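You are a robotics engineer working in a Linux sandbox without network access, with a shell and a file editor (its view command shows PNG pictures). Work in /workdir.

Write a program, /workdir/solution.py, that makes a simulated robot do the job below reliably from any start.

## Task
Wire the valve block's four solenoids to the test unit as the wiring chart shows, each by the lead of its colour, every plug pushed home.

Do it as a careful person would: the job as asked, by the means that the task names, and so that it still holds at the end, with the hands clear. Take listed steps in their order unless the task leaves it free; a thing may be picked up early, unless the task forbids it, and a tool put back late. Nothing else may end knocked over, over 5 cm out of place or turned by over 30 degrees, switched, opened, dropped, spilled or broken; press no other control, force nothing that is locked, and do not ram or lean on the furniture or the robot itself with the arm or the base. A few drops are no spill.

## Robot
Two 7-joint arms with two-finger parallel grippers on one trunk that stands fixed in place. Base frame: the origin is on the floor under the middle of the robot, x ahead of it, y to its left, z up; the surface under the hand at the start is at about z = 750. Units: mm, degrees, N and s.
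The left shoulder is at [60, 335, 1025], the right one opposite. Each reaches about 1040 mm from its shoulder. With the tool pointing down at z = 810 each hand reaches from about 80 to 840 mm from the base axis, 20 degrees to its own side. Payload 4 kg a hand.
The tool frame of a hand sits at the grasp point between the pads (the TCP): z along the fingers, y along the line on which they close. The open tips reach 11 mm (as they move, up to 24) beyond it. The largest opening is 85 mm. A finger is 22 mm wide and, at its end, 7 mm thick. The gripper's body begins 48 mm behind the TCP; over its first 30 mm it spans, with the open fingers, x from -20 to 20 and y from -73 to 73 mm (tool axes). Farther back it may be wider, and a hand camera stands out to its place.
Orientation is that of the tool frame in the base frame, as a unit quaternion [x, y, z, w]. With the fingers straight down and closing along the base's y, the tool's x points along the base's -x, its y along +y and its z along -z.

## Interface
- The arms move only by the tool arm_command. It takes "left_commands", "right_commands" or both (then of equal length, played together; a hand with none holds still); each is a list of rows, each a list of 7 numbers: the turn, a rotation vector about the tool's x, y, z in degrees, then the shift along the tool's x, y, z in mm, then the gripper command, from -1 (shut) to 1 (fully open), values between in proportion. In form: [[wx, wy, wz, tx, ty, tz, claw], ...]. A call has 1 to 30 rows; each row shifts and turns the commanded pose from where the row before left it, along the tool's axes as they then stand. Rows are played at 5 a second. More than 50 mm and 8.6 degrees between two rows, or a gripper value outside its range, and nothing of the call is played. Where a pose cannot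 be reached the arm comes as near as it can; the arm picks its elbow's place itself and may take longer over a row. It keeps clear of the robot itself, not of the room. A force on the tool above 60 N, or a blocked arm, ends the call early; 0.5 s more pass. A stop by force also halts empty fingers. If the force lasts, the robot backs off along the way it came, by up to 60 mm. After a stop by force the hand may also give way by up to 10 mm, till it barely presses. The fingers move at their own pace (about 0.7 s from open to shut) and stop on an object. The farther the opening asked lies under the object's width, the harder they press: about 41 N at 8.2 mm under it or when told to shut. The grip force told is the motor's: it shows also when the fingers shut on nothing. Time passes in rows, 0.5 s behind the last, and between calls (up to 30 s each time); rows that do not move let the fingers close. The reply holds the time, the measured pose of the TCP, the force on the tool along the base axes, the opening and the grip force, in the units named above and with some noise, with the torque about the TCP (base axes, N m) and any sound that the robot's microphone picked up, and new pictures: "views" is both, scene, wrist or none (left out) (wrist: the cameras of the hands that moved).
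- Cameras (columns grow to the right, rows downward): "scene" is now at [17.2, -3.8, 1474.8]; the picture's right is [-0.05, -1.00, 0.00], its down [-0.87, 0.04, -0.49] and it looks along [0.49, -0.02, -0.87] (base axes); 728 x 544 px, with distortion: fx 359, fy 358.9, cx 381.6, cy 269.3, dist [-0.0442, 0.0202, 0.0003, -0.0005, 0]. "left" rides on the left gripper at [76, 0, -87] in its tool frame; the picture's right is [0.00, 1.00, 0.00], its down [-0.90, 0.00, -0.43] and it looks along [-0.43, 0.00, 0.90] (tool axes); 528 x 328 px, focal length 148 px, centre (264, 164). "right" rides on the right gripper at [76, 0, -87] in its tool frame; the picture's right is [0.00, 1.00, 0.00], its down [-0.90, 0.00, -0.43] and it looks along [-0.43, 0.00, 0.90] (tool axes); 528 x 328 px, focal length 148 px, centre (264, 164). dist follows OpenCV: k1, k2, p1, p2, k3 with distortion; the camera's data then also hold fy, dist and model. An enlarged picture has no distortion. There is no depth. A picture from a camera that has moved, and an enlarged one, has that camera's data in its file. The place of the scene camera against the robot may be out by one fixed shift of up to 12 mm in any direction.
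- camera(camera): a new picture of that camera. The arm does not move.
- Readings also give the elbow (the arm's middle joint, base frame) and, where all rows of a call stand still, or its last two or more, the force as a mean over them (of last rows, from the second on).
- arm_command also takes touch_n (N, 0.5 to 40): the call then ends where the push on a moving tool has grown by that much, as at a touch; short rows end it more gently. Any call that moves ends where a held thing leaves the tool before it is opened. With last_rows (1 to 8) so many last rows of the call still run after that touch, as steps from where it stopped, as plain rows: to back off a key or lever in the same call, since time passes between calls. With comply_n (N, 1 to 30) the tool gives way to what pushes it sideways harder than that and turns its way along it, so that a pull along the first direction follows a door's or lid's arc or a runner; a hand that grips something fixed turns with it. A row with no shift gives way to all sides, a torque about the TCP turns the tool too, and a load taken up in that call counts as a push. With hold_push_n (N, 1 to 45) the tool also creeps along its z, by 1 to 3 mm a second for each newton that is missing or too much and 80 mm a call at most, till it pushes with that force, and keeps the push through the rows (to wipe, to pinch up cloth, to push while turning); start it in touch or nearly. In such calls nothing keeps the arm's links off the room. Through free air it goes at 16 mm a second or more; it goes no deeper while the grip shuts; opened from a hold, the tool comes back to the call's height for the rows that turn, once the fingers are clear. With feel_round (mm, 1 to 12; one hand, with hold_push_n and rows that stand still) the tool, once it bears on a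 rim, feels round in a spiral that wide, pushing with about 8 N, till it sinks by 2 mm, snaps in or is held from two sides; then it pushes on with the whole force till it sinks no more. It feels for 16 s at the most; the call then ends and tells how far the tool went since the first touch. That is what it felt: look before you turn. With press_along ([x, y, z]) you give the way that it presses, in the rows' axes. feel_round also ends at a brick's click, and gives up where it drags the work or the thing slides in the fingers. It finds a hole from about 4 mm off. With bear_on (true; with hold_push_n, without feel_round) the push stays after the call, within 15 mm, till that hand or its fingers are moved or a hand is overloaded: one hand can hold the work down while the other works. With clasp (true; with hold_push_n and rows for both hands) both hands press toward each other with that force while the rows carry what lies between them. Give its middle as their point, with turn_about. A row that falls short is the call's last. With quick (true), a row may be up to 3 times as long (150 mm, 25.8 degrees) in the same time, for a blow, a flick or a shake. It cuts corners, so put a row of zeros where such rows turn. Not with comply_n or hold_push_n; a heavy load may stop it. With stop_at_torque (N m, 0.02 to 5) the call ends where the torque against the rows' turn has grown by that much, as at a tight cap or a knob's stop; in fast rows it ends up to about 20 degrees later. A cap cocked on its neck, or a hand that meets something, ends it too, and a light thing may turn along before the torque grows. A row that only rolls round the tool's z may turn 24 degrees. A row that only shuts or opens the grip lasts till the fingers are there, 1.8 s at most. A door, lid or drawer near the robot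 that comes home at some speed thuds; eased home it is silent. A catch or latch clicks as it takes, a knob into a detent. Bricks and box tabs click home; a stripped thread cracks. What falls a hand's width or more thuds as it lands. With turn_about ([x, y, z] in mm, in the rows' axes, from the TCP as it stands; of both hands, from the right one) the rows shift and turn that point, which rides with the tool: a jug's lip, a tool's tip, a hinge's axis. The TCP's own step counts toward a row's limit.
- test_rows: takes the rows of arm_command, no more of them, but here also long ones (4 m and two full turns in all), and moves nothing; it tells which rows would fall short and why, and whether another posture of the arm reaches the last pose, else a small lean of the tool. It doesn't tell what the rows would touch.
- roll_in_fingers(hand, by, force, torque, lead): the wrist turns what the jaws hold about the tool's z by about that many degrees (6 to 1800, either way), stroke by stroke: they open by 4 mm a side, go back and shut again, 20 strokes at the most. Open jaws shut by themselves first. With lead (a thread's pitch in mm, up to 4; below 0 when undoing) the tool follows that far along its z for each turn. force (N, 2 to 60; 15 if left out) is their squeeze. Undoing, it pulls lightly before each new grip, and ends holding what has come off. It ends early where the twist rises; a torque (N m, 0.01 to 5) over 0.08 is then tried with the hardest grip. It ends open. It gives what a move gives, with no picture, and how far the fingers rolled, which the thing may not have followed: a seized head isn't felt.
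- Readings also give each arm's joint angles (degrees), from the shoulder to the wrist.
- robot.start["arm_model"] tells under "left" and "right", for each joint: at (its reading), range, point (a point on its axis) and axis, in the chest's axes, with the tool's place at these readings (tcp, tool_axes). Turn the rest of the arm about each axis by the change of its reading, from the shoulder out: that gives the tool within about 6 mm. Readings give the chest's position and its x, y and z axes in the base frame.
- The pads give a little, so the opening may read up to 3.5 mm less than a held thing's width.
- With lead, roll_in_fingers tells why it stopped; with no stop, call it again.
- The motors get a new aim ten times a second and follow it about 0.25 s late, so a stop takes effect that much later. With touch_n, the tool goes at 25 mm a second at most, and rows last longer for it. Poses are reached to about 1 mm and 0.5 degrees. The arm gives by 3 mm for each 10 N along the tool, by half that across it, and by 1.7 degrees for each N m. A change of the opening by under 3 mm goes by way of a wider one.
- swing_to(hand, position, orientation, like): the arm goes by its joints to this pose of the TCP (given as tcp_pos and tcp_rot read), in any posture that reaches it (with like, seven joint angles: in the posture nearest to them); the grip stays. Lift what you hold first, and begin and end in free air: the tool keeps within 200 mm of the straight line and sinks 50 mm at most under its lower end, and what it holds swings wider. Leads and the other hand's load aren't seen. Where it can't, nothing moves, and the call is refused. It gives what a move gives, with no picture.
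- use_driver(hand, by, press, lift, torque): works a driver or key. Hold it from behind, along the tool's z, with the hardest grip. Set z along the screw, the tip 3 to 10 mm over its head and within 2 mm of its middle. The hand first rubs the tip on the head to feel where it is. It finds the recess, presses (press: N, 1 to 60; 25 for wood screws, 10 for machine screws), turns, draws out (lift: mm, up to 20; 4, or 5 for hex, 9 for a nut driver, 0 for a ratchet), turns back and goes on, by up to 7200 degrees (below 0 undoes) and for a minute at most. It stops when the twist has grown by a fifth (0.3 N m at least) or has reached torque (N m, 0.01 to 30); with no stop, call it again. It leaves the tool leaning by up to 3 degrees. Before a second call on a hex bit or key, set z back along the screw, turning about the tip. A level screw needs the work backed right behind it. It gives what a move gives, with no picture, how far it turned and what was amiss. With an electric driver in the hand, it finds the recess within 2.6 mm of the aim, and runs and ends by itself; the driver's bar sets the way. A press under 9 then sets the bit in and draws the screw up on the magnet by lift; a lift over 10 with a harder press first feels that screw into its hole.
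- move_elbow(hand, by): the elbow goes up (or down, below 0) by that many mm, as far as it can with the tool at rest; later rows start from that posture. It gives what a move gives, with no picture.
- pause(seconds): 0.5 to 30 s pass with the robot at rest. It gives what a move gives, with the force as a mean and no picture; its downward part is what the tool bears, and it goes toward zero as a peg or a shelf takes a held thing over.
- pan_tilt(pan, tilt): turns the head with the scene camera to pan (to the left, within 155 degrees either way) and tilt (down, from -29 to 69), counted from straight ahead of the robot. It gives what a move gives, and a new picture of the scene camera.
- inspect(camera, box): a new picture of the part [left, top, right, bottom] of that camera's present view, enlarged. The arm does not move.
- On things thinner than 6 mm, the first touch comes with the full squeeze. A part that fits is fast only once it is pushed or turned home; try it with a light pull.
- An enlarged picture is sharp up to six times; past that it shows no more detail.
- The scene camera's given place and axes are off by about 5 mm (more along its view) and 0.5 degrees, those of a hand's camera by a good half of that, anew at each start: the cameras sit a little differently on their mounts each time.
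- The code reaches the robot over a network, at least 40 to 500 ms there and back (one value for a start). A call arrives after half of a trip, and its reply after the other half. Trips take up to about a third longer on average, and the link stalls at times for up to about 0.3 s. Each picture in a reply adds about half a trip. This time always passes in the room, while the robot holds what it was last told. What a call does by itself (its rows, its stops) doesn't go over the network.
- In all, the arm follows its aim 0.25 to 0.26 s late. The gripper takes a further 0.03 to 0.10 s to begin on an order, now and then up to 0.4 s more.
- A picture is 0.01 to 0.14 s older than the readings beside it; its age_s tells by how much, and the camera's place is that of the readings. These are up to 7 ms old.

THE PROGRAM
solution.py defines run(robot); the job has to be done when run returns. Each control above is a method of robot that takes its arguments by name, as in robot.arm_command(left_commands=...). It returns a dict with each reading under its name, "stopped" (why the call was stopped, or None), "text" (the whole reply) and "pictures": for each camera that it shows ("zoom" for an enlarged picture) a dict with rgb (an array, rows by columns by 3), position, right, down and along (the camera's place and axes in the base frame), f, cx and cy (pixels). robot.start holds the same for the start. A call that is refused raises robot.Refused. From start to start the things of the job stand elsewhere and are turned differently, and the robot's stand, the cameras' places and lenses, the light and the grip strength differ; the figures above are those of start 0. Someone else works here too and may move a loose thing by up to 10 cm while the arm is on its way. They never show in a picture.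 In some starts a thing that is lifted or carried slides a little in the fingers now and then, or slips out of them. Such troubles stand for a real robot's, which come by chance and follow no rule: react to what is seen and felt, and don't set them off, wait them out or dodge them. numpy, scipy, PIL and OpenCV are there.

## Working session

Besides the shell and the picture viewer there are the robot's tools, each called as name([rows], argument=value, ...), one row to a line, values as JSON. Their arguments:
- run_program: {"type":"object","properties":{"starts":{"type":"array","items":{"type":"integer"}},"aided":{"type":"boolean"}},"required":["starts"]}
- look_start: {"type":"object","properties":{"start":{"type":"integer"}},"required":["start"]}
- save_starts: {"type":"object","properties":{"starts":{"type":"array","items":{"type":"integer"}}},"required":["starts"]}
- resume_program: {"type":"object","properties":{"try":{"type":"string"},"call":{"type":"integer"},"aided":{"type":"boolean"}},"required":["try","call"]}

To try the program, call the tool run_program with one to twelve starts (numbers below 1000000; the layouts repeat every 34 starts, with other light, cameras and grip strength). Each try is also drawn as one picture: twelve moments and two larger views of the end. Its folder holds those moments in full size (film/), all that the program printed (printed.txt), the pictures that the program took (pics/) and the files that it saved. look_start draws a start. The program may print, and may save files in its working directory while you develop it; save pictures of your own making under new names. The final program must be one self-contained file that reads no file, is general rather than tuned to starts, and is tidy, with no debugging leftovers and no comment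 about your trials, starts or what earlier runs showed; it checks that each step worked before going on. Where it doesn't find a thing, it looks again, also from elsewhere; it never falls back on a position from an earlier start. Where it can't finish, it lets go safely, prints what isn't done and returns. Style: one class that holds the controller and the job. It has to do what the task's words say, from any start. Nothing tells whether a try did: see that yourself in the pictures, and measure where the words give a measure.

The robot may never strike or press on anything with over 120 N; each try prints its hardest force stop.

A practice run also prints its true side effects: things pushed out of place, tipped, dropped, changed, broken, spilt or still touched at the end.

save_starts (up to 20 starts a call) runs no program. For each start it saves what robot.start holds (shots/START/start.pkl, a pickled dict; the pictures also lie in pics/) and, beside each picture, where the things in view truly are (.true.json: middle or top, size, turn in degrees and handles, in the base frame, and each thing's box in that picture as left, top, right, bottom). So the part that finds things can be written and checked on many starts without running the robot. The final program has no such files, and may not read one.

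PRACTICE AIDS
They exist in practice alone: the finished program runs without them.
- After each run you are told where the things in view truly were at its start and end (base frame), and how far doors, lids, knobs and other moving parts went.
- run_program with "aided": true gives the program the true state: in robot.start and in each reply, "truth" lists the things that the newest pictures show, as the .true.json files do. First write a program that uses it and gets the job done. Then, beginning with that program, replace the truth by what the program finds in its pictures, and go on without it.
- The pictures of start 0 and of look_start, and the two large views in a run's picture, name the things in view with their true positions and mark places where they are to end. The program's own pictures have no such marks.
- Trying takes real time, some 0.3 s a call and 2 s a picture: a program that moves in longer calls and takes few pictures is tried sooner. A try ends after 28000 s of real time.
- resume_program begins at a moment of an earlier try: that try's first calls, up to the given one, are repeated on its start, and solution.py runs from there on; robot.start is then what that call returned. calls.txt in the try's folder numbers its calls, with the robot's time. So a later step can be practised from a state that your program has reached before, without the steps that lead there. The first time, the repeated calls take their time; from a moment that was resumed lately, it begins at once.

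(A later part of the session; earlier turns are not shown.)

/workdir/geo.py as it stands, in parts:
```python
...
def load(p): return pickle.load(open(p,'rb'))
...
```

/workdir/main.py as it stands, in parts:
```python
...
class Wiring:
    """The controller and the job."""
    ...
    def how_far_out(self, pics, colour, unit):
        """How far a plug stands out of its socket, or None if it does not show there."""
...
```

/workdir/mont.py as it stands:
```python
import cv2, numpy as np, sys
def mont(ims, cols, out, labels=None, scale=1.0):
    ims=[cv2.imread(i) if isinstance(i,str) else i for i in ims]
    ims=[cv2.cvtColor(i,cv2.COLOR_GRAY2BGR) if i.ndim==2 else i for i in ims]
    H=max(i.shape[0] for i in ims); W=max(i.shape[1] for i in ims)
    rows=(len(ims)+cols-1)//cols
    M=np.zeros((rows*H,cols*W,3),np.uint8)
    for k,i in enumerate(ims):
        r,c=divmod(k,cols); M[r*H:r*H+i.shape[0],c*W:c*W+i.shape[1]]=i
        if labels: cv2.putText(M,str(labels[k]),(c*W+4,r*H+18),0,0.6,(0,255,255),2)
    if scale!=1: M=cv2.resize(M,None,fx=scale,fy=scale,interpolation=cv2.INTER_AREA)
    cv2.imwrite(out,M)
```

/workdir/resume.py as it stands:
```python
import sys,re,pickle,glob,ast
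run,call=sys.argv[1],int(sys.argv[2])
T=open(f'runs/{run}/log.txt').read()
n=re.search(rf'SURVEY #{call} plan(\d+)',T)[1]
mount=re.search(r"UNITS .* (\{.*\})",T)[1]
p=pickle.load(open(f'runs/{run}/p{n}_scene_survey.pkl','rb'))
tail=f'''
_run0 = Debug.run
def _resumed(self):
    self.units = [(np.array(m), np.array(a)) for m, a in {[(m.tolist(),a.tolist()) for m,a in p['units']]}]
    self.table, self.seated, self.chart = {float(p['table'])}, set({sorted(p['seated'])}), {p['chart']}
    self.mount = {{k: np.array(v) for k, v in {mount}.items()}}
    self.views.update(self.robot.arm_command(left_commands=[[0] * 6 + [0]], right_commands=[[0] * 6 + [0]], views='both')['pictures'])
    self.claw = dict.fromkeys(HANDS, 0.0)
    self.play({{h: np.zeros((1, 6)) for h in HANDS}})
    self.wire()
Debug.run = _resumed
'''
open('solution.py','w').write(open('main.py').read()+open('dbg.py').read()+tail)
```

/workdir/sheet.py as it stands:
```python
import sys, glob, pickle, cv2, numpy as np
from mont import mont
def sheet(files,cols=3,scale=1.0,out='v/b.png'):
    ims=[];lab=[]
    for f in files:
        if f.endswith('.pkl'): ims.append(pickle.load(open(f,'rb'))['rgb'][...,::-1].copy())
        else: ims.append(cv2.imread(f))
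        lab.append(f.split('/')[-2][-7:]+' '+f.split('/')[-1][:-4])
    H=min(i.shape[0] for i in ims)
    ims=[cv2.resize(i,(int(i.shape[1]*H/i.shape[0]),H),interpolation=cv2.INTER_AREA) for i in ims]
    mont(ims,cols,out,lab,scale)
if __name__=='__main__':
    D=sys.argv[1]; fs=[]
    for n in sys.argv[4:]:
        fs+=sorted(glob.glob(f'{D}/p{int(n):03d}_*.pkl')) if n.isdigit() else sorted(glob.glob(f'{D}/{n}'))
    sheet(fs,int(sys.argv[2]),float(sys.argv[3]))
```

View /workdir/v/b.png

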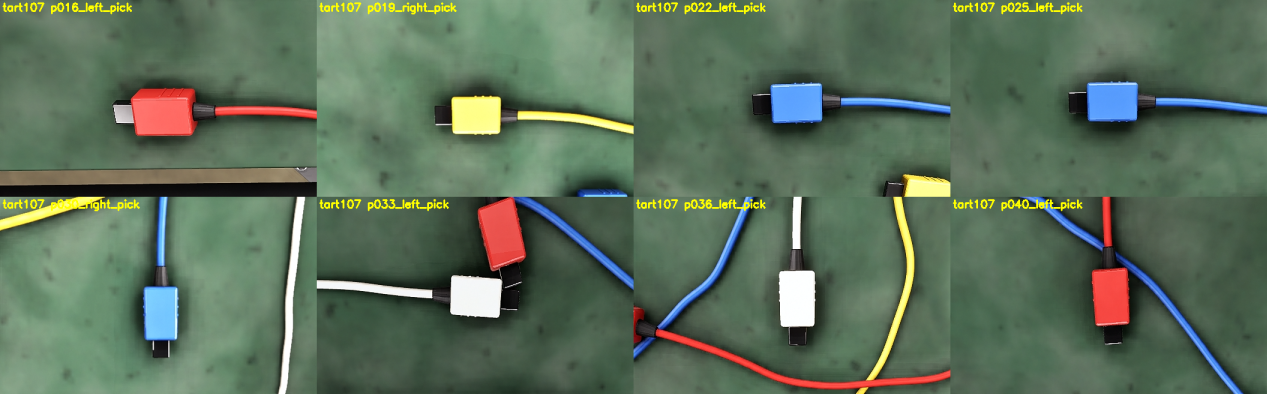

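```bash
cd /workdir; for r in 107 117; do echo == $r; awk '/^PICK|^ROLL|^ASIDE/{print} /left the tool/{print "   LOST"} ' runs/023_start$r/log.txt | cut -c1-100; python - <<E
import re
T=open('runs/023_start$r/log.txt').read()
for m in re.finditer(r'PICK (\w+) (\w+) (\d).*?(?=SURVEY)',T,re.S):
    o=re.findall(r' o([\d.]+) ',m[0]); 
    import itertools
    print(m[2],m[3],[k for k,_ in itertools.groupby(o)])
E
done; python sheet.py runs/022_start108 4 0.6 'p*_pick.pkl'; grep -n 'SURVEY\|^PICK' runs/022_start108/log.txt | cut -c1-200
```

```text
== 107
ROLL
PICK left red 0 [238.3 257.   89.3] (90.0, 35.0, 0.0, 7.8, 36.0)
ROLL
PICK right yellow 1 [ 341.4 -339.2  -83.8] (90.0, -35.0, 0.0, 7.8, 36.0)
ROLL
PICK left blue 0 [332.4 235.2  94.5] (90.0, 35.0, 0.0, 7.8, 36.0)
   LOST
ROLL
PICK left blue 0 [369.9 235.4  80.9] (90.0, 35.0, 0.0, 7.8, 36.0)
ASIDE
PICK right blue 1 [ 386.6 -244.   -85.6] (0.0, 14.0, 2.0, 2.0, 30.0)
ASIDE
PICK left white 0 [452.8  97.   83. ] (-90.0, -22.0, -5.0, 9.3, 36.0)
PICK left white 0 [342.8  58.3 117.3] (0.0, 14.0, 2.0, 2.0, 30.0)
PICK left red 0 [426.4 113.2   7.6] (0.0, 14.0, 2.0, 2.0, 30.0)
PICK left yellow 0 [290.5 158.7  86.3] (0.0, 14.0, 2.0, 2.0, 30.0)
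PICK right blue 1 [ 356.8 -244.8 -100.7] (0.0, 14.0, 2.0, 2.0, 30.0)
PICK left blue 0 [483.8 220.4  63.1] (0.0, 14.0, 2.0, 2.0, 30.0)
PICK right white 1 [ 462.  -409.1  -97.3] (0.0, 14.0, 2.0, 2.0, 30.0)
PICK right red 1 [ 234.  -240.9  -97.3] (0.0, 30.0, 2.0, 2.0, 30.0)
PICK right yellow 1 [ 254.5 -274.5 -127. ] (0.0, 14.0, 2.0, 2.0, 30.0)
red 0 ['35.7', '26.1', '35.8']
yellow 1 ['36.4', '26.4', '25.8', '35.9']
blue 0 ['35.8', '26.1', '0.0', '9.9']
blue 0 ['36.1', '26.2', '25.8', '34.9']
blue 1 ['30.0', '18.1', '28.0']
white 0 ['34.9', '26.2', '36.0']
white 0 ['29.9', '18.0', '28.0']
red 0 ['29.8', '18.0', '28.0']
yellow 0 ['30.1', '18.0', '28.0']
blue 1 ['29.9', '18.3', '27.7']
blue 0 ['30.1', '18.1', '28.3']
white 1 ['30.3', '17.8', '28.0']
red 1 ['30.3', '18.1', '27.8']
yellow 1 ['30.0', '18.0', '28.3']
== 117
ROLL
PICK left red 0 [405.5 247.7  87.4] (90.0, 35.0, 0.0, 7.8, 36.0)
ROLL
PICK right yellow 1 [ 408.2 -343.1  -94.6] (90.0, -35.0, 0.0, 7.8, 36.0)
ROLL
PICK right white 1 [ 540.6 -304.4 -102.4] (90.0, 35.0, 0.0, 7.8, 36.0)
ASIDE
PICK left blue 0 [543.9  64.4  84.6] (-90.0, 14.0, 5.0, 9.3, 36.0)
PICK right white 1 [ 437.7 -308.2 -118. ] (0.0, 14.0, 2.0, 2.0, 30.0)
PICK left blue 0 [384.8  76.9 118.4] (0.0, 14.0, 2.0, 2.0, 30.0)
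PICK left yellow 0 [342.6 148.3  86.6] (0.0, 14.0, 2.0, 2.0, 30.0)
PICK right red 1 [ 379.6 -247.9  -99.2] (0.0, 14.0, 2.0, 2.0, 30.0)
PICK right yellow 1 [ 328.6 -294.7 -139. ] (0.0, 14.0, 2.0, 2.0, 30.0)
PICK right blue 1 [ 459.  -401.2  -91.5] (0.0, 14.0, 2.0, 2.0, 30.0)
ASIDE
PICK left red 0 [488.2 178.5  89.9] (90.0, 14.0, 5.0, 9.3, 36.0)
PICK left white 0 [466.6 150.6  91.4] (0.0, 14.0, 2.0, 2.0, 30.0)
PICK left red 0 [406.7 128.2 126.2] (0.0, 14.0, 2.0, 2.0, 30.0)
red 0 ['35.9', '25.9', '35.7']
yellow 1 ['36.4', '26.1', '36.3', '35.6']
white 1 ['35.6', '36.1', '35.8', '25.9', '35.5']
blue 0 ['35.7', '25.9', '35.7']
white 1 ['29.8', '18.0', '28.1']
blue 0 ['30.2', '17.8', '28.0']
yellow 0 ['29.9', '17.9', '27.8', '27.9']
red 1 ['29.9', '18.1', '28.0']
yellow 1 ['30.0', '18.0', '27.9']
blue 1 ['30.2', '17.9', '28.0', '27.6']
red 0 ['36.0', '35.7', '26.1', '36.1', '35.6']
white 0 ['29.6', '18.1', '27.3']
red 0 ['30.2', '29.8', '30.0', '18.1', '27.6']
5:SURVEY #5 plan002 red L545 - - | yellow L530 - [281, -163, -94] | blue L530 - [515, -175, 2] | white L525 [428, 296, 79] - out [-2, -1, -1, -2, -1]
11:PICK left white 0 [428.2 295.5  79.2] (-90.0, 14.0, 5.0, 9.3, 36.0)
32:SURVEY #25 plan005 red L545 - - | yellow L530 - [282, -163, -94] | blue L530 - [515, -174, 0] | white L525 [382, 287, 95] - out [-2, -1, -1, -1, -1]
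57:SURVEY #44 plan009 red L550 - - | yellow L530 - [283, -154, -97] | blue L530 - [515, -174, -1] | white L525 [382, 288, 97] - out [1, -1, -1, -1, -1]
61:PICK left white 0 [382.2 287.8  97.5] (0.0, 14.0, 2.0, 2.0, 30.0)
87:SURVEY #67 plan013 red L550 - - | yellow L525 - [283, -154, -97] | blue L530 - [514, -174, -4] | white L540 - - out [2, -2, -1, -2, -1, -1]
112:SURVEY #87 plan017 red L550 - - | yellow L530 - [279, -160, -108] | blue L525 - [507, -164, -9] | white L545 - - out [2, -1, -1, 1, -1, -2]
124:SURVEY #94 plan021 red L550 - - | yellow L530 - [279, -160, -108] | blue L525 - [507, -164, -10] | white L545 - - out [2, -1, -1, 1, -1, -2]
152:SURVEY #119 plan029 red L530 - [514, -80, -33] | yellow L530 - [277, -162, -110] | blue L530 - [507, -163, -7] | white L545 - - out [None, -2, -1, 1, -2, -2]
156:PICK right red 1 [513.7 -80.1 -33.1] (0.0, 30.0, 2.0, 2.0, 30.0)
180:SURVEY #141 plan033 red L545 - - | yellow L530 - [275, -168, -111] | blue L530 - [507, -165, -3] | white L545 - - out [-2, -1, -2, 1, -1, -2]
207:SURVEY #163 plan037 red L545 - - | yellow L530 - [272, -170, -94] | blue L525 - [439, -88, 11] | white L545 - - out [-2, -1, -1, 1, -1, 0]
210:PICK right yellow 1 [ 272.3 -169.5  -94.4] (0.0, 14.0, 2.0, 2.0, 30.0)
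238:SURVEY #188 plan041 red L545 - - | yellow L535 - - | blue L525 - [437, -89, 19] | white L545 - - out [-2, -1, -2, -1, 1, -1, 0]
263:SURVEY #208 plan045 red L545 - - | yellow L540 - - | blue L520 - [429, -78, -1] | white L545 - - out [-2, -1, -2, -1, 1, -1, 0]
285:SURVEY #226 plan049 red L545 - - | yellow L535 - - | blue L525 - [378, -99, -19] | white L545 - - out [-2, -1, -2, -1, 1, -1, -1]
287:PICK right blue 1 [378.2 -98.5 -19.3] (0.0, 14.0, 2.0, 2.0, 30.0)
297:PICK FAILED
303:SURVEY #240 plan052 red L545 - - | yellow L535 - - | blue L525 - [378, -98, -22] | white L545 - - out [-2, -1, -2, -1, 1, -1, 0]
307:PICK right blue 1 [377.8 -98.3 -21.6] (0.0, 14.0, 2.0, 2.0, 30.0)
318:PICK FAILED
326:SURVEY #256 plan055 red L545 - - | yellow L540 - - | blue L525 - [378, -98, -20] | white L545 - - out [-2, -1, -2, -1, 1, -1, -2]
328:PICK right blue 1 [378.4 -97.9 -19.9] (0.0, 14.0, 2.0, 2.0, 30.0)
338:PICK FAILED
344:SURVEY #270 plan058 red L545 - - | yellow L540 - - | blue L525 - [378, -98, -20] | white L545 - - out [-2, -1, -2, -1, 1, -1, 0]
348:PICK right blue 1 [378.  -97.8 -19.9] (0.0, 14.0, 2.0, 2.0, 30.0)
360:PICK FAILED
368:SURVEY #287 plan061 red L545 - - | yellow L540 - - | blue L525 - [378, -98, -21] | white L545 - - out [-2, -1, -2, -1, 1, -1, 0]
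370:PICK right blue 1 [378.3 -97.6 -21.2] (0.0, 14.0, 2.0, 2.0, 30.0)
382:PICK FAILED
388:SURVEY #303 plan064 red L545 - - | yellow L535 - - | blue L525 - [379, -97, -19] | white L545 - - out [-2, -2, -2, -1, 1, -1, 0]
392:PICK right blue 1 [379.1 -97.2 -19.3] (0.0, 14.0, 2.0, 2.0, 30.0)
405:PICK FAILED
413:SURVEY #321 plan067 red L545 - - | yellow L540 - - | blue L525 - [379, -97, -19] | white L545 - - out [-2, -1, -2, -1, 1, -1, 0]
415:PICK right blue 1 [379.5 -96.8 -18.9] (0.0, 14.0, 2.0, 2.0, 30.0)
425:PICK FAILED
431:SURVEY #335 plan070 red L545 - - | yellow L540 - - | blue L525 - [379, -97, -19] | white L545 - - out [-2, -1, -2, -1, 1, -1, -1]
435:PICK right blue 1 [379.2 -96.6 -18.9] (0.0, 14.0, 2.0, 2.0, 30.0)
447:PICK FAILED
455:SURVEY #352 plan073 red L545 - - | yellow L540 - - | blue L525 - [379, -97, -19] | white L545 - - out [-2, -1, -2, -1, 1, -1, 0]
457:PICK right blue 1 [379.1 -96.5 -18.9] (0.0, 14.0, 2.0, 2.0, 30.0)
469:PICK FAILED
475:SURVEY #368 plan076 red L545 - - | yellow L535 - - | blue L525 - [380, -97, -20] | white L545 - - out [-2, -1, -2, -1, 1, -1, -1]
479:PICK right blue 1 [380.  -96.7 -19.8] (0.0, 14.0, 2.0, 2.0, 30.0)
491:PICK FAILED
499:SURVEY #385 plan079 red L545 - - | yellow L540 - - | blue L525 - [379, -96, -21] | white L545 - - out [-2, -1, -2, -1, 1, -1, 0]
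501:PICK right blue 1 [379.4 -96.4 -20.6] (0.0, 14.0, 2.0, 2.0, 30.0)
511:PICK FAILED
517:SURVEY #399 plan082 red L545 - - | yellow L535 - - | blue L525 - [380, -96, -19] | white L545 - - out [-2, -1, -1, -1, 1, -1, 0]
521:PICK right blue 1 [379.6 -96.1 -19.3] (0.0, 14.0, 2.0, 2.0, 30.0)
533:PICK FAILED
541:SURVEY #416 plan085 red L545 - - | yellow L540 - - | blue L525 - [380, -96, -18] | white L545 - - out [-2, -1, -2, -1, 1, -1, -2]
543:PICK right blue 1 [379.8 -95.8 -17.9] (0.0, 14.0, 2.0, 2.0, 30.0)
554:PICK FAILED
560:SURVEY #431 plan088 red L545 - - | yellow L535 - - | blue L525 - [380, -95, -18] | white L545 - - out [-2, -1, -2, -1, 1, -1, 0]
564:PICK right blue 1 [380.3 -95.2 -17.9] (0.0, 14.0, 2.0, 2.0, 30.0)
574:PICK FAILED
582:SURVEY #446 plan091 red L545 - - | yellow L535 - - | blue L525 - [381, -96, -17] | white L545 - - out [-2, -1, -2, -1, 1, -1, 0]
584:PICK right blue 1 [380.9 -95.6 -17.4] (0.0, 14.0, 2.0, 2.0, 30.0)
597:PICK FAILED
603:SURVEY #463 plan094 red L545 - - | yellow L540 - - | blue L525 - [380, -96, -19] | white L545 - - out [-2, -1, -1, -1, 1, -1, 0]
607:PICK right blue 1 [380.4 -95.8 -18.5] (0.0, 14.0, 2.0, 2.0, 30.0)
619:PICK FAILED
627:SURVEY #480 plan097 red L545 - - | yellow L540 - - | blue L525 - [380, -96, -19] | white L545 - - out [-2, -1, -2, -1, 1, -1, 0]
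653:SURVEY #502 plan101 red L545 - - | yellow L535 - - | blue L525 - [361, -81, -12] | white L545 - - out [-2, -1, -2, -1, 1, -1, 0]
```

```bash
cd /workdir; head -5 runs/022_start108/calls.txt | cut -c1-200; wc -l runs/022_start108/calls.txt; sed -n 1,6p runs/022_start108/log.txt | cut -c1-200; sed -n 283,300p runs/022_start108/log.txt | cut -c1-160; grep -n UNITS runs/021_start108/log.txt | cut -c1-400; ls runs/021_start108 | grep -v pkl | grep -v plan
```

```text
1 7.7 s swing_to
2 10.4 s swing_to
3 11.6 s pan_tilt
4 11.8 s inspect
5 11.9 s inspect
745 runs/022_start108/calls.txt
   #1 t433 arm_c l  [399.9, 499.9, 1083.7] F[0.0, -0.4, -0.2] o42.9 j[-41, 10, -17, 88, 3, 82, 133] e1439  
   #2 t434 arm_c l  [399.9, 500.0, 1083.7] F[-0.6, 0.1, -0.2] o42.9 j[-41, 10, -17, 88, 3, 82, 133] e1439  
   pic p001_scene_survey
   pic p002_scene_survey
SURVEY #5 plan002 red L545 - - | yellow L530 - [281, -163, -94] | blue L530 - [515, -175, 2] | white L525 [428, 296, 79] - out [-2, -1, -1, -2, -1]
  opt yellow 1 [(4.7, 'plug')]
   pic p048_scene_survey
   pic p049_scene_survey
SURVEY #226 plan049 red L545 - - | yellow L535 - - | blue L525 - [378, -99, -19] | white L545 - - out [-2, -1, -2, -1, 1, -1, -1]
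  opt blue 1 [(-1.3, 'plug'), (-0.3, 'lay_')]
PICK right blue 1 [378.2 -98.5 -19.3] (0.0, 14.0, 2.0, 2.0, 30.0)
   #227 t832 arm_c r  [449.5, -123.4, 907.8] F[0.5, -0.4, -0.1] o30.2 j[8, 30, -30, 99, 17, 56, 117] e1389  
   pic p050_right_pick
   #229 t834 arm_c r  [370.0, -94.2, 888.4] F[0.4, 0.1, 0.0] o30.2 j[33, 21, -17, 117, 30, 41, 88] e1421  
   #230 t838 arm_c r touch5 [370.7, -94.5, 799.2] F[-0.7, 0.6, -0.3] o30.2 j[41, 32, -9, 122, 42, 27, 74] e1380  
   #231 t840 arm_c r touch4 [371.1, -95.8, 778.1] F[-0.2, -0.2, 0.2] o30.2 j[43, 35, -5, 124, 45, 23, 70] e1371  
   #232 t841 arm_c r touch4 [371.0, -93.5, 778.0] F[-0.4, 0.0, -0.5] o30.2 j[44, 35, -5, 124, 46, 22, 69] e1370  
   #233 t842 arm_c r touch4 [371.3, -94.6, 778.2] F[-0.2, 1.2, -0.8] o30.2 j[43, 35, -6, 123, 45, 23, 70] e1370  
   #234 t843 arm_c r  [371.3, -94.5, 778.2] F[-0.6, -0.2, -0.3] o16.4 j[43, 35, -6, 123, 45, 23, 70] e1370  
   #235 t844 arm_c r  [371.3, -94.5, 778.2] F[0.0, 0.6, -0.1] o15.8 j[43, 35, -6, 123, 45, 23, 70] e1370  
PICK FAILED
   #236 t845 arm_c r  [371.3, -94.5, 778.3] F[-0.1, 0.1, 0.1] o25.9 j[43, 35, -6, 123, 45, 23, 70] e1370  
   #237 t846 arm_c r  [344.2, -84.8, 896.0] F[-0.5, -0.4, -0.2] o25.9 j[36, 19, -20, 118, 29, 44, 84] e1422  
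   #238 t849 arm_c r  [399.0, -501.1, 1080.0] F[-0.5, -0.2, 0.2] o25.9 j[-18, 10, 10, 90, -2, 81, 139] e1440  
24:UNITS [([533.98, 190.77, 791.02], 0.01), ([534.25, -110.11, 792.59], -0.2)] {'left': [-0.62, -0.74, 0.12, 0.1, -0.01, 0.16], 'right': [1.37, 0.39, 1.91, -0.25, -0.09, -0.21], 'scene': [2.44, 1.78, 0.21, -0.07, 0.22, 0.22]}
calls.txt
film.png
log.txt
printed.txt
solution.py
```

```bash
cd /workdir; sed -i 's|^mount=.*|mount=re.search(r"UNITS .* (\\{.*\\})",open(f"runs/{sys.argv[3]}/log.txt").read() if len(sys.argv)>3 else T)[1]|' resume.py; python resume.py 022_start108 226 021_start108; tail -14 solution.py | cut -c1-200; sed -n 466,472p runs/022_start108/calls.txt
```

```text
        traceback.print_exc(file=d.f); d.f.flush()
        print(traceback.format_exc()[-600:])
    print('seated', len(d.seated), 'elbow', d.low, ' '.join(d.story))

_run0 = Debug.run
def _resumed(self):
    self.units = [(np.array(m), np.array(a)) for m, a in [([533.9792825649457, 190.76557894400395, 791.0212952244258], [[0.9999999953140756, -9.680830888988004e-05, 0.0], [9.680830888988004e-05, 0.999
    self.table, self.seated, self.chart = 750.3031850106893, set([('blue', 0), ('red', 0), ('red', 1), ('white', 0), ('white', 1), ('yellow', 0), ('yellow', 1)]), {'red': (0, 1), 'yellow': (1, 3), 'bl
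    self.mount = {k: np.array(v) for k, v in {'left': [-0.62, -0.74, 0.12, 0.1, -0.01, 0.16], 'right': [1.37, 0.39, 1.91, -0.25, -0.09, -0.21], 'scene': [2.44, 1.78, 0.21, -0.07, 0.22, 0.22]}.items()}
    self.views.update(self.robot.arm_command(left_commands=[[0] * 6 + [0]], right_commands=[[0] * 6 + [0]], views='both')['pictures'])
    self.claw = dict.fromkeys(HANDS, 0.0)
    self.play({h: np.zeros((1, 6)) for h in HANDS})
    self.wire()
Debug.run = _resumed
466 822.5 s arm_command
467 826.1 s arm_command
468 826.2 s inspect
469 826.3 s inspect
470 831.9 s arm_command
471 832.0 s inspect
472 833.6 s arm_command
```

resume_program(try="022_start108", call=467, aided=true)

```text
start 108: the program ran to its end; ended at 938 s after 62 calls; force stops 0; side effects: none; picture: runs/024_start108/film.png
truly, at the start (base frame, mm): red lead middle [452.0, -71.0, 753.0]; red plug middle [524.0, 167.0, 758.0], turned -8.0 degrees; red plug middle [385.0, -310.0, 758.0], turned 173.0 degrees; yellow lead middle [307.0, 80.0, 753.0]; yellow plug middle [332.0, 327.0, 758.0], turned -6.0 degrees; yellow plug middle [281.0, -166.0, 758.0], turned 174.0 degrees; blue lead middle [478.0, -39.0, 754.0]; blue plug middle [409.0, 198.0, 758.0], turned 18.0 degrees; blue plug middle [516.0, -281.0, 758.0], turned -168.0 degrees; white lead middle [508.0, 56.0, 753.0]; white plug middle [499.0, 303.0, 758.0], turned 2.0 degrees; white plug middle [519.0, -191.0, 758.0], turned -178.0 degrees; planet pinion middle [500.0, 500.0, 760.0], turned -90.0 degrees; needle bearing middle [435.0, 510.0, 760.0], turned -90.0 degrees; pinion washer middle [375.0, 510.0, 762.0], turned -90.0 degrees; pin cap middle [320.0, 510.0, 755.0], turned -90.0 degrees
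truly, at the end (base frame, mm): red lead middle [427.0, 91.0, 769.0]; red plug middle [521.0, 261.0, 792.0], turned -88.0 degrees; red plug middle [522.0, -86.0, 792.0], turned -91.0 degrees; yellow lead middle [447.0, 19.0, 777.0]; yellow plug middle [522.0, 213.0, 792.0], turned -88.0 degrees; yellow plug middle [521.0, -181.0, 792.0], turned -92.0 degrees; blue lead middle [413.0, 52.0, 795.0]; blue plug middle [522.0, 166.0, 792.0], turned -89.0 degrees; blue plug middle [522.0, -38.0, 793.0], turned 90.0 degrees; white lead middle [415.0, 19.0, 767.0]; white plug middle [520.0, 119.0, 792.0], turned -93.0 degrees; white plug middle [522.0, -134.0, 792.0], turned -90.0 degrees; lugged steel plate middle [396.0, -565.0, 812.0], turned -90.0 degrees; lugged steel plate middle [436.0, -565.0, 812.0], turned -90.0 degrees; lugged steel plate middle [476.0, -565.0, 812.0], turned -90.0 degrees; lugged steel plate middle [516.0, -565.0, 812.0], turned -90.0 degrees
seated 8 elbow 1338.9 draw-b1 (h21) b1 press-w1
```

```bash
cd /workdir; cp main.py solution.py; cut -c1-190 runs/024_start108/log.txt | grep -v ' pic ' | sed -n 1,80p
```

```text
   #1 t827 arm_c l  [400.1, 500.0, 1080.0] F[0.0, -0.4, -0.2] o42.9 j[-28, 10, -1, 90, 0, 81, 137] e1440  
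   #2 t828 arm_c l  [400.1, 500.0, 1080.0] F[-0.6, 0.1, -0.2] o42.9 j[-28, 10, -1, 90, 0, 81, 137] e1440  
SURVEY #5 plan002 red L545 - - | yellow L535 - - | blue L530 - [512, -164, 0] | white L545 - - out [-2, -2, 1, -1, -2, 0, -1]
  opt blue 1 [(-0.6, 'draw')]
PULL blue 1 ('right', 0, [457.0, -164.0, -7.0], [-99.0, 99.0, 0.0])
   #6 t837 arm_c r  [535.7, -139.7, 906.6] F[0.2, -0.3, -0.1] o16.0 j[5, 38, -28, 84, 20, 63, 136] e1357  
   #8 t838 arm_c r  [528.9, -208.4, 908.7] F[-0.3, -0.1, 0.4] o16.0 j[-4, 35, -30, 90, 19, 60, 142] e1371  
CABLE [ 446.2 -158.5  771.1]
   #10 t840 arm_c r  [447.7, -158.4, 902.6] F[-0.1, 0.2, 0.9] o16.0 j[2, 29, -32, 102, 18, 54, 132] e1396  
   #11 t844 arm_c r touch5 [443.7, -158.3, 815.5] F[-0.8, 0.9, 0.1] o16.0 j[6, 36, -26, 109, 24, 40, 127] e1363  
   #12 t845 arm_c r touch5 [446.1, -158.7, 815.9] F[-0.3, 0.2, -0.7] o16.0 j[6, 37, -26, 108, 24, 40, 128] e1364  
   #13 t846 arm_c r touch4 [446.5, -158.7, 793.2] F[0.2, -0.9, 0.1] o16.0 j[8, 39, -24, 110, 26, 36, 126] e1354  
   #14 t848 arm_c r touch3 [447.6, -159.0, 783.9] F[0.2, -0.5, 0.3] o16.0 j[8, 40, -23, 110, 26, 35, 125] e1347  
   #15 t850 arm_c r  [447.8, -159.0, 784.3] F[0.1, -0.2, 1.1] o16.0 j[8, 40, -23, 110, 26, 35, 125] e1350  
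   #16 t850 arm_c r  [447.4, -158.7, 784.4] F[-0.7, -0.1, 1.5] o3.2 j[8, 40, -23, 110, 26, 35, 125] e1350  
   #17 t853 arm_c r touch5 [448.1, -158.0, 825.1] F[-0.1, 0.0, -0.4] o3.2 j[6, 36, -26, 108, 24, 41, 127] e1369  
   #18 t859 arm_c r touch5 [348.1, -59.7, 824.8] F[-0.7, -0.4, -0.5] o3.2 j[25, 33, -25, 114, 22, 38, 108] e1379  
   #19 t862 arm_c r touch4 [348.3, -59.9, 778.8] F[-0.1, -0.1, -0.4] o3.2 j[28, 38, -21, 116, 27, 30, 105] e1355  
   #20 t863 arm_c r  [348.3, -59.9, 778.7] F[-0.2, -0.8, -1.0] o13.2 j[28, 38, -21, 116, 27, 30, 105] e1355  
   #21 t865 arm_c r  [348.1, -60.4, 899.5] F[0.1, 0.1, 0.3] o13.2 j[20, 25, -31, 108, 17, 50, 113] e1408  
   #22 t868 arm_c r  [397.4, -499.1, 1081.4] F[-0.6, 0.7, -0.4] o13.2 j[-29, 10, -2, 89, 0, 82, 136] e1441  
SURVEY #24 plan006 red L545 - - | yellow L540 - - | blue L500 - [336, -94, 26] | white L550 - - out [-2, -1, 1, -1, -2, 0, 0]
  opt blue 1 [(-0.3, 'plug')]
PICK right blue 1 [336.2 -93.6  25.7] (0.0, 14.0, 2.0, 2.0, 30.0)
   #25 t874 arm_c r  [406.1, -60.3, 906.9] F[0.2, -0.1, 0.0] o30.1 j[15, 30, -33, 99, 20, 57, 150] e1390  
   #27 t876 arm_c r  [328.8, -94.0, 886.8] F[0.1, 1.3, 0.3] o30.1 j[21, 15, -29, 129, 30, 28, 131] e1432  
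   #28 t880 arm_c r touch5 [329.1, -93.6, 799.9] F[0.5, -0.7, -0.7] o30.1 j[43, 27, -3, 135, 50, 8, 111] e1396  
   #29 t882 arm_c r touch4 [328.1, -95.0, 777.6] F[0.3, -0.7, -0.1] o30.1 j[52, 31, 10, 137, 52, -1, 108] e1383  
   #30 t883 arm_c r touch4 [330.2, -94.0, 777.7] F[0.4, -0.8, -0.2] o30.1 j[54, 31, 11, 136, 52, -1, 108] e1384  
   #31 t884 arm_c r touch4 [330.3, -94.1, 777.7] F[-0.2, -0.3, 0.7] o30.1 j[52, 31, 9, 136, 53, -1, 108] e1382  
   #32 t885 arm_c r touch4 [329.2, -94.8, 777.8] F[-0.4, 1.0, 0.1] o30.1 j[54, 31, 12, 137, 52, -1, 108] e1384  
   #33 t886 arm_c r  [329.2, -94.9, 777.8] F[-0.8, 0.0, -0.1] o18.1 j[54, 31, 12, 137, 52, -1, 108] e1384  
   #34 t887 arm_c r  [329.2, -94.9, 777.8] F[-0.7, -0.7, -0.8] o18.1 j[54, 31, 12, 137, 52, -1, 108] e1384  
   #35 t890 arm_c r touch6 [329.4, -95.6, 833.7] F[0.1, 0.4, -0.9] o18.1 j[34, 22, -14, 133, 42, 16, 119] e1418  
   #36 t897 arm_c r touch6 [474.1, -37.1, 835.2] F[-0.9, -1.0, 0.2] o18.1 j[32, 36, -12, 103, 30, 35, 114] e1368  
INHAND carried [-2.3  0.  20.7] true-belief(plug axes) [0.7 0.2 0.3] tilt 90 yaw 90.0 seen [0.5 0.  0.3] dip 2.0
   #38 t899 arm_c r touch6 [488.4, -38.5, 813.3] F[-0.4, -0.6, -0.4] o18.1 j[32, 39, -11, 102, 31, 32, 114] e1353  
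   #39 t900 arm_c r  [499.3, -37.6, 811.9] F[0.2, 0.0, 0.6] o18.1 j[31, 40, -12, 100, 31, 33, 116] e1347  
   #40 t901 arm_c r  [500.7, -37.5, 812.2] F[-0.5, -0.7, -0.6] o18.1 j[31, 40, -12, 101, 31, 33, 115] e1349  
   #41 t902 arm_c r  [499.8, -38.6, 812.5] F[0.0, -0.6, -0.4] o18.1 j[31, 40, -12, 100, 31, 33, 115] e1348  
   #42 t903 arm_c r  [498.8, -38.2, 811.0] F[-0.8, -0.3, -0.1] o18.1 j[31, 40, -12, 101, 31, 33, 115] e1349  
   #43 t907 arm_c r hold_20 feel_4 [515.0, -38.0, 812.6] F[-1.1, 0.0, -0.8] o18.1 j[27, 42, -15, 95, 29, 38, 120] e1339 it sank and bears again, or is held from two sides ['the right tool we
INSERT True off [0.9 0.  0.2]
   #44 t908 arm_c r  [515.1, -37.9, 812.8] F[-0.8, -0.4, 0.6] o27.8 j[27, 42, -15, 95, 29, 38, 120] e1339  
   #45 t909 arm_c r  [497.0, -36.8, 896.8] F[0.1, -0.4, 0.0] o27.8 j[25, 34, -20, 93, 25, 49, 124] e1375  
   #46 t912 arm_c r  [403.2, -501.4, 1082.4] F[1.0, 0.7, 0.3] o27.8 j[-26, 10, 1, 89, 0, 81, 137] e1442  
SURVEY #48 plan010 red L545 - - | yellow L540 - - | blue L470 - - | white L550 - - out [-2, -1, 1, -1, -2, 0, 0, 0]
PRESS white 1 1.2976000000000014
   #49 t918 arm_c r  [509.7, -133.7, 959.8] F[0.2, 0.0, 0.2] o30.3 j[13, 23, -20, 98, 19, 50, 138] e1413  
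   #50 t919 arm_c r  [510.6, -134.6, 923.0] F[0.2, 0.4, 0.6] o30.3 j[14, 25, -19, 102, 22, 44, 135] e1407  
   #51 t923 arm_c r touch5 [510.8, -134.2, 834.9] F[0.1, -0.5, 1.0] o30.3 j[18, 34, -14, 108, 29, 30, 127] e1377  
   #52 t925 arm_c r touch4 [509.9, -134.1, 812.9] F[-0.9, -0.4, 0.6] o30.3 j[20, 36, -12, 109, 32, 26, 124] e1367  
   #53 t926 arm_c r touch4 [511.9, -132.8, 812.0] F[-0.5, 0.4, -0.5] o30.3 j[20, 36, -12, 109, 32, 27, 124] e1367  
   #54 t927 arm_c r touch4 [511.9, -134.0, 812.9] F[-0.1, 0.4, -0.7] o30.3 j[19, 36, -12, 109, 31, 26, 125] e1369  
   #55 t928 arm_c r touch4 [510.7, -134.0, 812.8] F[0.3, -0.1, 0.2] o30.3 j[19, 36, -12, 109, 31, 26, 125] e1368  
   #56 t929 arm_c r  [510.5, -133.9, 812.8] F[-0.5, 0.0, 0.1] o18.1 j[19, 36, -12, 109, 31, 26, 125] e1368  
   #57 t932 arm_c r hold_20 [513.8, -133.9, 813.5] F[-19.3, -0.7, 8.6] o18.1 j[18, 37, -14, 107, 30, 29, 127] e1365  
   #58 t933 arm_c r  [513.8, -134.0, 813.6] F[0.1, -1.0, -0.2] o28.2 j[17, 37, -14, 107, 30, 29, 127] e1364  
   #59 t934 arm_c r  [504.8, -133.1, 896.0] F[0.1, 0.1, -0.3] o28.2 j[14, 28, -20, 105, 26, 40, 131] e1398  
   #60 t938 arm_c r  [397.1, -502.0, 1079.7] F[-0.4, -0.6, -0.2] o28.2 j[-29, 9, -2, 90, 0, 81, 137] e1441  
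SURVEY #62 plan012 red L545 - - | yellow L540 - - | blue L470 - - | white L545 - - out [-2, -1, -1, -1, -2, 0, 0, 0]
```

View /workdir/runs/024_start108/film.png

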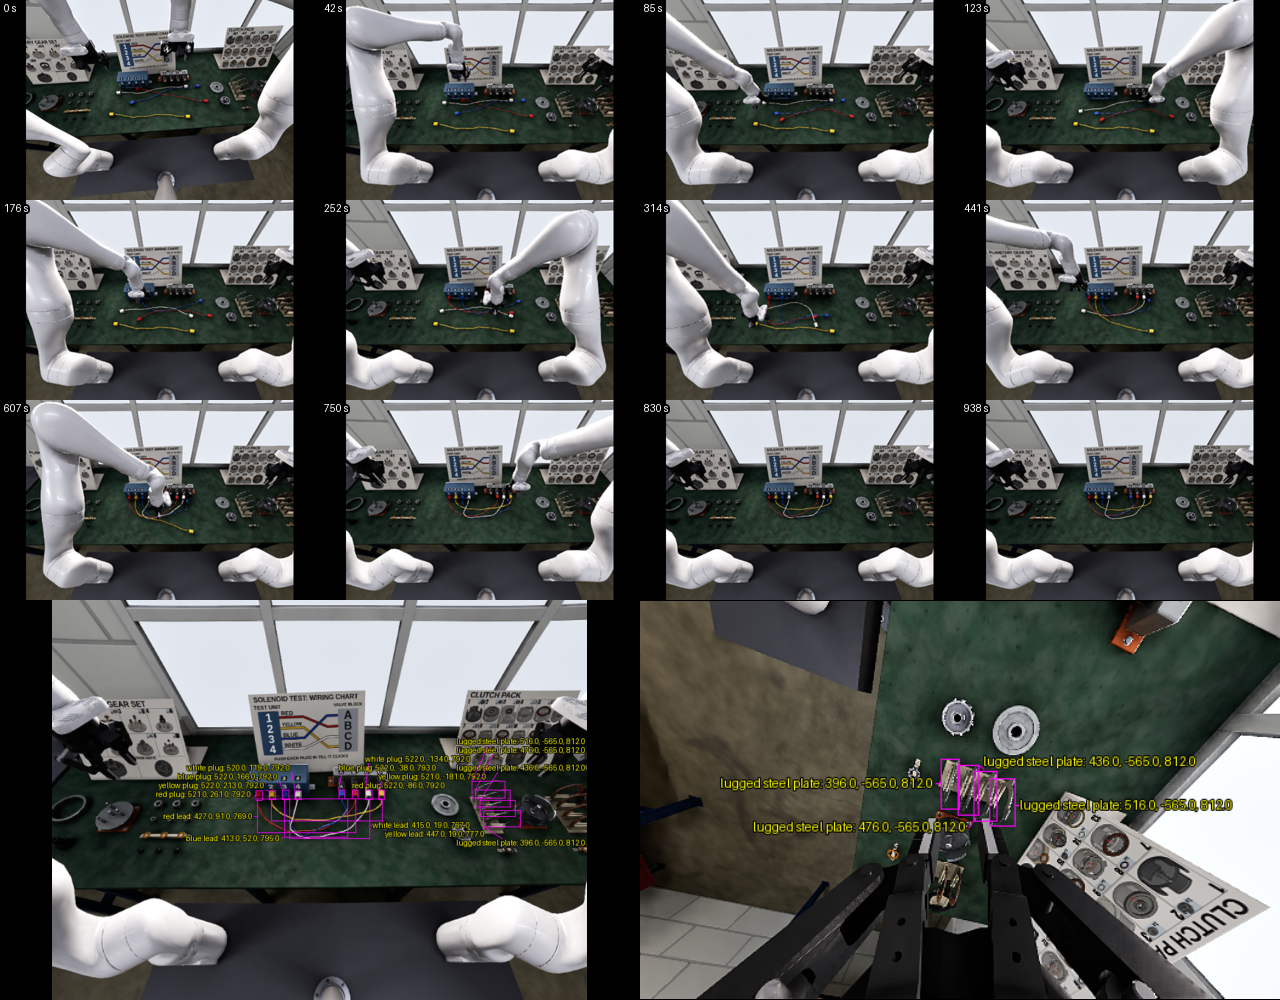

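```bash
cd /workdir; cat t_seat.py; python - <<'E'
import pickle,glob
p=pickle.load(open('runs/024_start108/p012_scene_survey.pkl','rb'))
for t in p['truth']:
    if 'plug' in t['name']: print(t)
print(p['units'])
E
```

```text
from t_reg import *
R={}
for fs,T in surveys(sys.argv[1]):
    w,pics=setup(fs)
    for end in sorted(w.seated):
        home,frame=w.home(*end)
        pic=pics[int(home[1]<(w.units[0][0][1]+w.units[1][0][1])/2)]
        masks=w.colour_masks(pic)
        t=min(T,key=lambda t:np.linalg.norm(home-t['centre']))
        out=[]
        for m in (masks[end[0]],masks[end[0]]|masks['white']):
            g,s=w.fit_outline(pic,m,lambda tr:(home+np.c_[tr,0*tr[:,0]]@frame.T,np.tile(frame,(len(tr),1,1))),(-3,0),(6,2),0.8)
            out+=[g[0],s]
        R.setdefault(end+(bool(np.linalg.norm(home-t['centre'])<5),),[]).append(out)
for k,v in sorted(R.items()):
    v=np.array(v); print(k,len(v),v.min(0).round(2),v.max(0).round(2))
{'name': 'red plug', 'centre': [521.0, 261.0, 792.0], 'size': [18.0, 16.0, 46.0], 'yaw': -88.0, 'tilt': 90, 'foot_top_z': [784.0, 800.0]}
{'name': 'red plug', 'centre': [522.0, -86.0, 792.0], 'size': [18.0, 16.0, 46.0], 'yaw': -91.0, 'tilt': 89, 'foot_top_z': [784.0, 801.0]}
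{'name': 'yellow plug', 'centre': [522.0, 213.0, 792.0], 'size': [18.0, 16.0, 46.0], 'yaw': -88.0, 'tilt': 90, 'foot_top_z': [784.0, 800.0]}
{'name': 'yellow plug', 'centre': [521.0, -181.0, 792.0], 'size': [18.0, 16.0, 46.0], 'yaw': -92.0, 'tilt': 90, 'foot_top_z': [784.0, 800.0]}
{'name': 'blue plug', 'centre': [522.0, 166.0, 792.0], 'size': [18.0, 16.0, 46.0], 'yaw': -89.0, 'tilt': 90, 'foot_top_z': [784.0, 800.0]}
{'name': 'blue plug', 'centre': [522.0, -38.0, 793.0], 'size': [18.0, 16.0, 46.0], 'yaw': 90.0, 'tilt': 88, 'foot_top_z': [784.0, 802.0]}
{'name': 'white plug', 'centre': [520.0, 119.0, 792.0], 'size': [18.0, 16.0, 46.0], 'yaw': -93.0, 'tilt': 89, 'foot_top_z': [784.0, 801.0]}
{'name': 'white plug', 'centre': [522.0, -134.0, 792.0], 'size': [18.0, 16.0, 46.0], 'yaw': -90.0, 'tilt': 91, 'foot_top_z': [783.0, 800.0]}
[(array([533.97928256, 190.76557894, 791.02129522]), array([[ 9.99999995e-01, -9.68083089e-05,  0.00000000e+00],
       [ 9.68083089e-05,  9.99999995e-01,  0.00000000e+00],
       [ 0.00000000e+00,  0.00000000e+00,  1.00000000e+00]])), (array([ 534.25473118, -110.11127307,  792.5850748 ]), array([[ 0.999994  ,  0.00346331,  0.        ],
       [-0.00346331,  0.999994  ,  0.        ],
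       [ 0.        ,  0.        ,  1.        ]]))]
```

```bash
cd /workdir; cat t_reg.py | head -40; cat > t_home.py <<'E'
import sys,glob,pickle,numpy as np,re
from main import *
import main
rows=[]
for D in sorted(glob.glob('runs/01[89]_*')+glob.glob('runs/02*')):
    fs=sorted(glob.glob(D+'/p*_scene_survey.pkl'))
    if len(fs)<2: continue
    pics=[pickle.load(open(f,'rb')) for f in fs[-2:]]
    p=pics[-1]
    class R: start={}
    w=Wiring(R); w.units,w.table,w.chart,w.seated=p['units'],p['table'],p['chart'],p['seated']
    T=[t for q in pics for t in (q['truth'] or []) if 'plug' in t['name']]
    if not T: continue
    line=[]
    for end in sorted(w.seated):
        home,frame=w.home(*end)
        t=min(T,key=lambda t:np.linalg.norm(home-t['centre']))
        if np.linalg.norm(home-t['centre'])>8: continue
        off=round((home[0]-520)/50)*50
        o=w.how_far_out(pics,*end)
        rows.append((t['centre'][0]-off,np.nan if o is None else o,t['yaw'],t['tilt']))
        line.append(f"{end[0][0]}{end[1]}:{t['centre'][0]-off:.0f}/{o:.1f}")
    print(D[5:],' '.join(line))
rows=np.array(rows)
for x in np.unique(rows[:,0]):
    r=rows[rows[:,0]==x]; print(x,len(r),np.nanpercentile(r[:,1],[0,10,50,90,100]).round(1))
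E
OMP_NUM_THREADS=1 python t_home.py
```

```text
import pickle, glob, sys, numpy as np, cv2, re
from types import SimpleNamespace
from multiprocessing import Pool
from main import *
start=pickle.load(open('shots/0/start.pkl','rb'))
def surveys(pattern):
    out=[]
    for D in sorted(sum((glob.glob(p) for p in pattern.split(',')),[])):
        last=None
        for f in sorted(glob.glob(D+'/plan*.png')):
            n=int(f[-7:-4]); fs=[f'{D}/p{k:03d}_scene_survey.pkl' for k in (n-1,n)]
            try: pics=[pickle.load(open(x,'rb')) for x in fs]
            except FileNotFoundError: continue
            T={(t['name'],tuple(t['centre'])):t for p in pics for t in (p['truth'] or []) if t['name'].endswith(' plug')}
            key=np.array(sorted([k[1] for k in T])) if T else None
            if last is not None and key is not None and last.shape==key.shape and abs(last-key).max()<2: continue
            last=key; out.append((fs,list(T.values())))
    return out
def setup(fs):
    pics=[pickle.load(open(x,'rb')) for x in fs]
    w=Wiring(SimpleNamespace(start=start)); p=pics[-1]
    w.units,w.table,w.seated,w.chart=p['units'],p['table'],set(p['seated']),p['chart']
    return w,pics
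def one(a):
    fs,T=a; w,pics=setup(fs)
    plan=w.plan_view(pics); bad=[]; n=0
    for c in COLOURS:
        L=w.trace(plan,c)
        if L is None: bad.append(c+' NONE'); continue
        for u in w.loose_ends(c):
            p=L.plugs[u]; n+=1
            if p is None: bad.append(f'{c}{u} none'); continue
            TT=[t for t in T if t['name'].startswith(c)]
            if not TT: continue
            t=min(TT,key=lambda t:np.hypot(*(p[:2]-t['centre'][:2])))
            e=np.r_[p[:2]-t['centre'][:2],(p[2]-t['yaw']-90+180)%360-180]
            if np.hypot(*e[:2])>6 or abs(e[2])>15: bad.append(f"{c}{u} {e.round().astype(int).tolist()} z{t['centre'][2]:.0f}")
    return fs[1][5:-17],n,bad
if __name__=='__main__':
    S=surveys(sys.argv[1])
018_start68 b0:522/-0.9 b1:522/-1.6 r0:522/-1.4 r1:522/-2.3 w0:521/-0.5 w1:522/-0.7 y0:522/-1.1 y1:522/-1.7
018_start74 b0:522/-0.7 b1:522/-1.1 r0:522/-1.0 r1:522/-1.5 w0:522/-1.3 w1:522/-1.8 y0:522/-1.0 y1:522/-2.0
018_start78 b0:522/-0.9 b1:522/-0.7 r0:522/-1.7 r1:522/-1.7 w0:522/0.1 w1:522/-1.2 y0:522/-1.1 y1:522/-1.9
018_start81 b0:522/-1.5 b1:522/-0.8 r0:522/-2.4 r1:522/-1.4 w0:522/-0.9 w1:522/-1.1 y0:521/-1.8 y1:522/-1.5
018_start82 b0:522/-0.9 b1:522/-1.4 r0:522/-1.4 r1:522/-1.3 w0:522/-1.6 w1:522/-1.6 y0:522/-1.3 y1:522/-0.2
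018_start85 b0:522/-1.4 b1:522/-2.1 r0:522/-1.6 r1:522/-2.0 w0:522/-1.5 w1:522/-1.5 y0:522/-1.5 y1:522/-1.2
018_start86 b0:522/-0.9 b1:522/-1.3 r0:522/-1.5 r1:522/-1.4 w0:521/-1.8 w1:522/-1.6 y0:522/-0.7 y1:522/-1.6
018_start87 b0:522/-1.6 b1:522/-1.3 r0:522/-1.9 r1:522/-1.8 w0:522/-1.1 w1:522/-1.5 y0:522/-2.0 y1:522/-0.7
019_start74 b0:522/-6.1 b1:522/-0.8 r0:522/-1.6 r1:522/-1.5 w0:522/-0.9 w1:522/-1.2 y0:522/-1.7 y1:521/-1.8
020_start102 b0:522/-1.8 b1:522/-1.8 r0:521/-1.5 r1:522/-1.9 w0:521/-1.1 w1:522/-1.3 y0:522/-1.9 y1:522/-1.5
020_start103 b0:522/-1.2 b1:522/-1.2 r0:522/-1.5 r1:522/-1.0 w0:522/-1.0 w1:522/-1.2 y0:522/-1.0 y1:522/-1.0
021_start104 b0:522/-1.3 b1:522/-0.7 r0:522/-1.5 r1:522/-1.3 w0:522/-1.4 w1:522/-0.7 y0:522/-1.2 y1:522/-0.7
021_start105 b0:522/-1.1 b1:522/-1.7 r0:522/-1.0 r1:522/-1.5 w0:522/-1.4 w1:522/-2.3 y0:522/-1.2 y1:522/-1.3
021_start106 b0:522/-1.5 b1:522/-1.4 r0:522/-2.0 r1:522/-1.3 w0:522/-1.1 w1:522/-0.9 y0:522/-1.1 y1:522/-1.3
021_start107 b0:522/-1.3 b1:522/-1.3 r0:522/-1.7 r1:522/-1.8 w0:522/-0.8 w1:522/-1.3 y0:522/-1.2 y1:522/-1.6
021_start108 b0:522/-1.2 r0:522/-1.8 r1:522/-1.9 w0:522/-1.6 w1:522/-1.4 y0:522/-1.6 y1:522/-2.6
021_start109 b0:522/-1.4 b1:522/-2.1 r0:522/-2.0 r1:521/-1.5 w0:522/-0.9 w1:522/-1.2 y0:522/-1.6 y1:522/-1.6
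021_start110 b0:522/-1.3 b1:522/-2.5 r0:522/-1.6 r1:522/-1.9 w0:522/-0.9 w1:522/-1.5 y0:521/-1.3 y1:522/-1.1
021_start111 b0:522/-0.5 b1:522/-1.3 r0:522/-0.9 r1:522/-1.3 w0:522/-1.7 w1:522/-1.7 y0:522/-1.5 y1:521/-1.8
021_start112 b0:522/-2.3 b1:522/-0.4 r0:522/-1.9 r1:522/-0.6 w0:522/-1.9 w1:522/-1.8 y0:522/-2.0 y1:522/-1.9
021_start113 b0:522/-0.1 b1:522/-1.5 r0:522/-2.0 r1:522/-1.9 w0:522/-1.1 w1:522/-1.5 y0:522/-1.6 y1:522/-1.3
021_start114 b0:522/-0.9 b1:522/-2.0 r0:522/-1.3 r1:522/-1.8 w0:522/-2.0 w1:522/-1.3 y0:521/-1.4 y1:522/-1.7
021_start115 b0:522/-1.7 b1:522/-1.7 r0:522/-1.9 r1:522/-1.9 w0:522/-1.7 w1:522/-1.4 y0:522/-1.6 y1:522/-1.7
022_start108 b0:522/-0.1 r0:521/-0.9 r1:522/-2.0 w0:522/-1.4 w1:520/1.3 y0:522/-1.4 y1:522/-1.8
023_start107 b0:522/-1.2 b1:522/-1.3 r0:522/-2.1 r1:522/-2.1 w0:522/-0.9 w1:522/-0.4 y0:522/-1.3 y1:522/-1.6
023_start117 b0:522/-1.1 b1:522/-1.5 r0:522/-1.7 r1:522/-1.6 w0:522/-1.2 w1:522/-1.4 y0:522/-1.5 y1:522/-1.2
024_start108 b0:522/-0.1 b1:522/-0.1 r0:521/-0.8 r1:522/-2.0 w0:520/0.1 w1:522/-1.2 y0:522/-1.5 y1:521/-1.1
520.0 2 [0.1 0.2 0.7 1.2 1.3]
521.0 13 [-1.8 -1.8 -1.4 -0.8 -0.5]
522.0 199 [-6.1 -2.  -1.4 -0.8  0.1]
```

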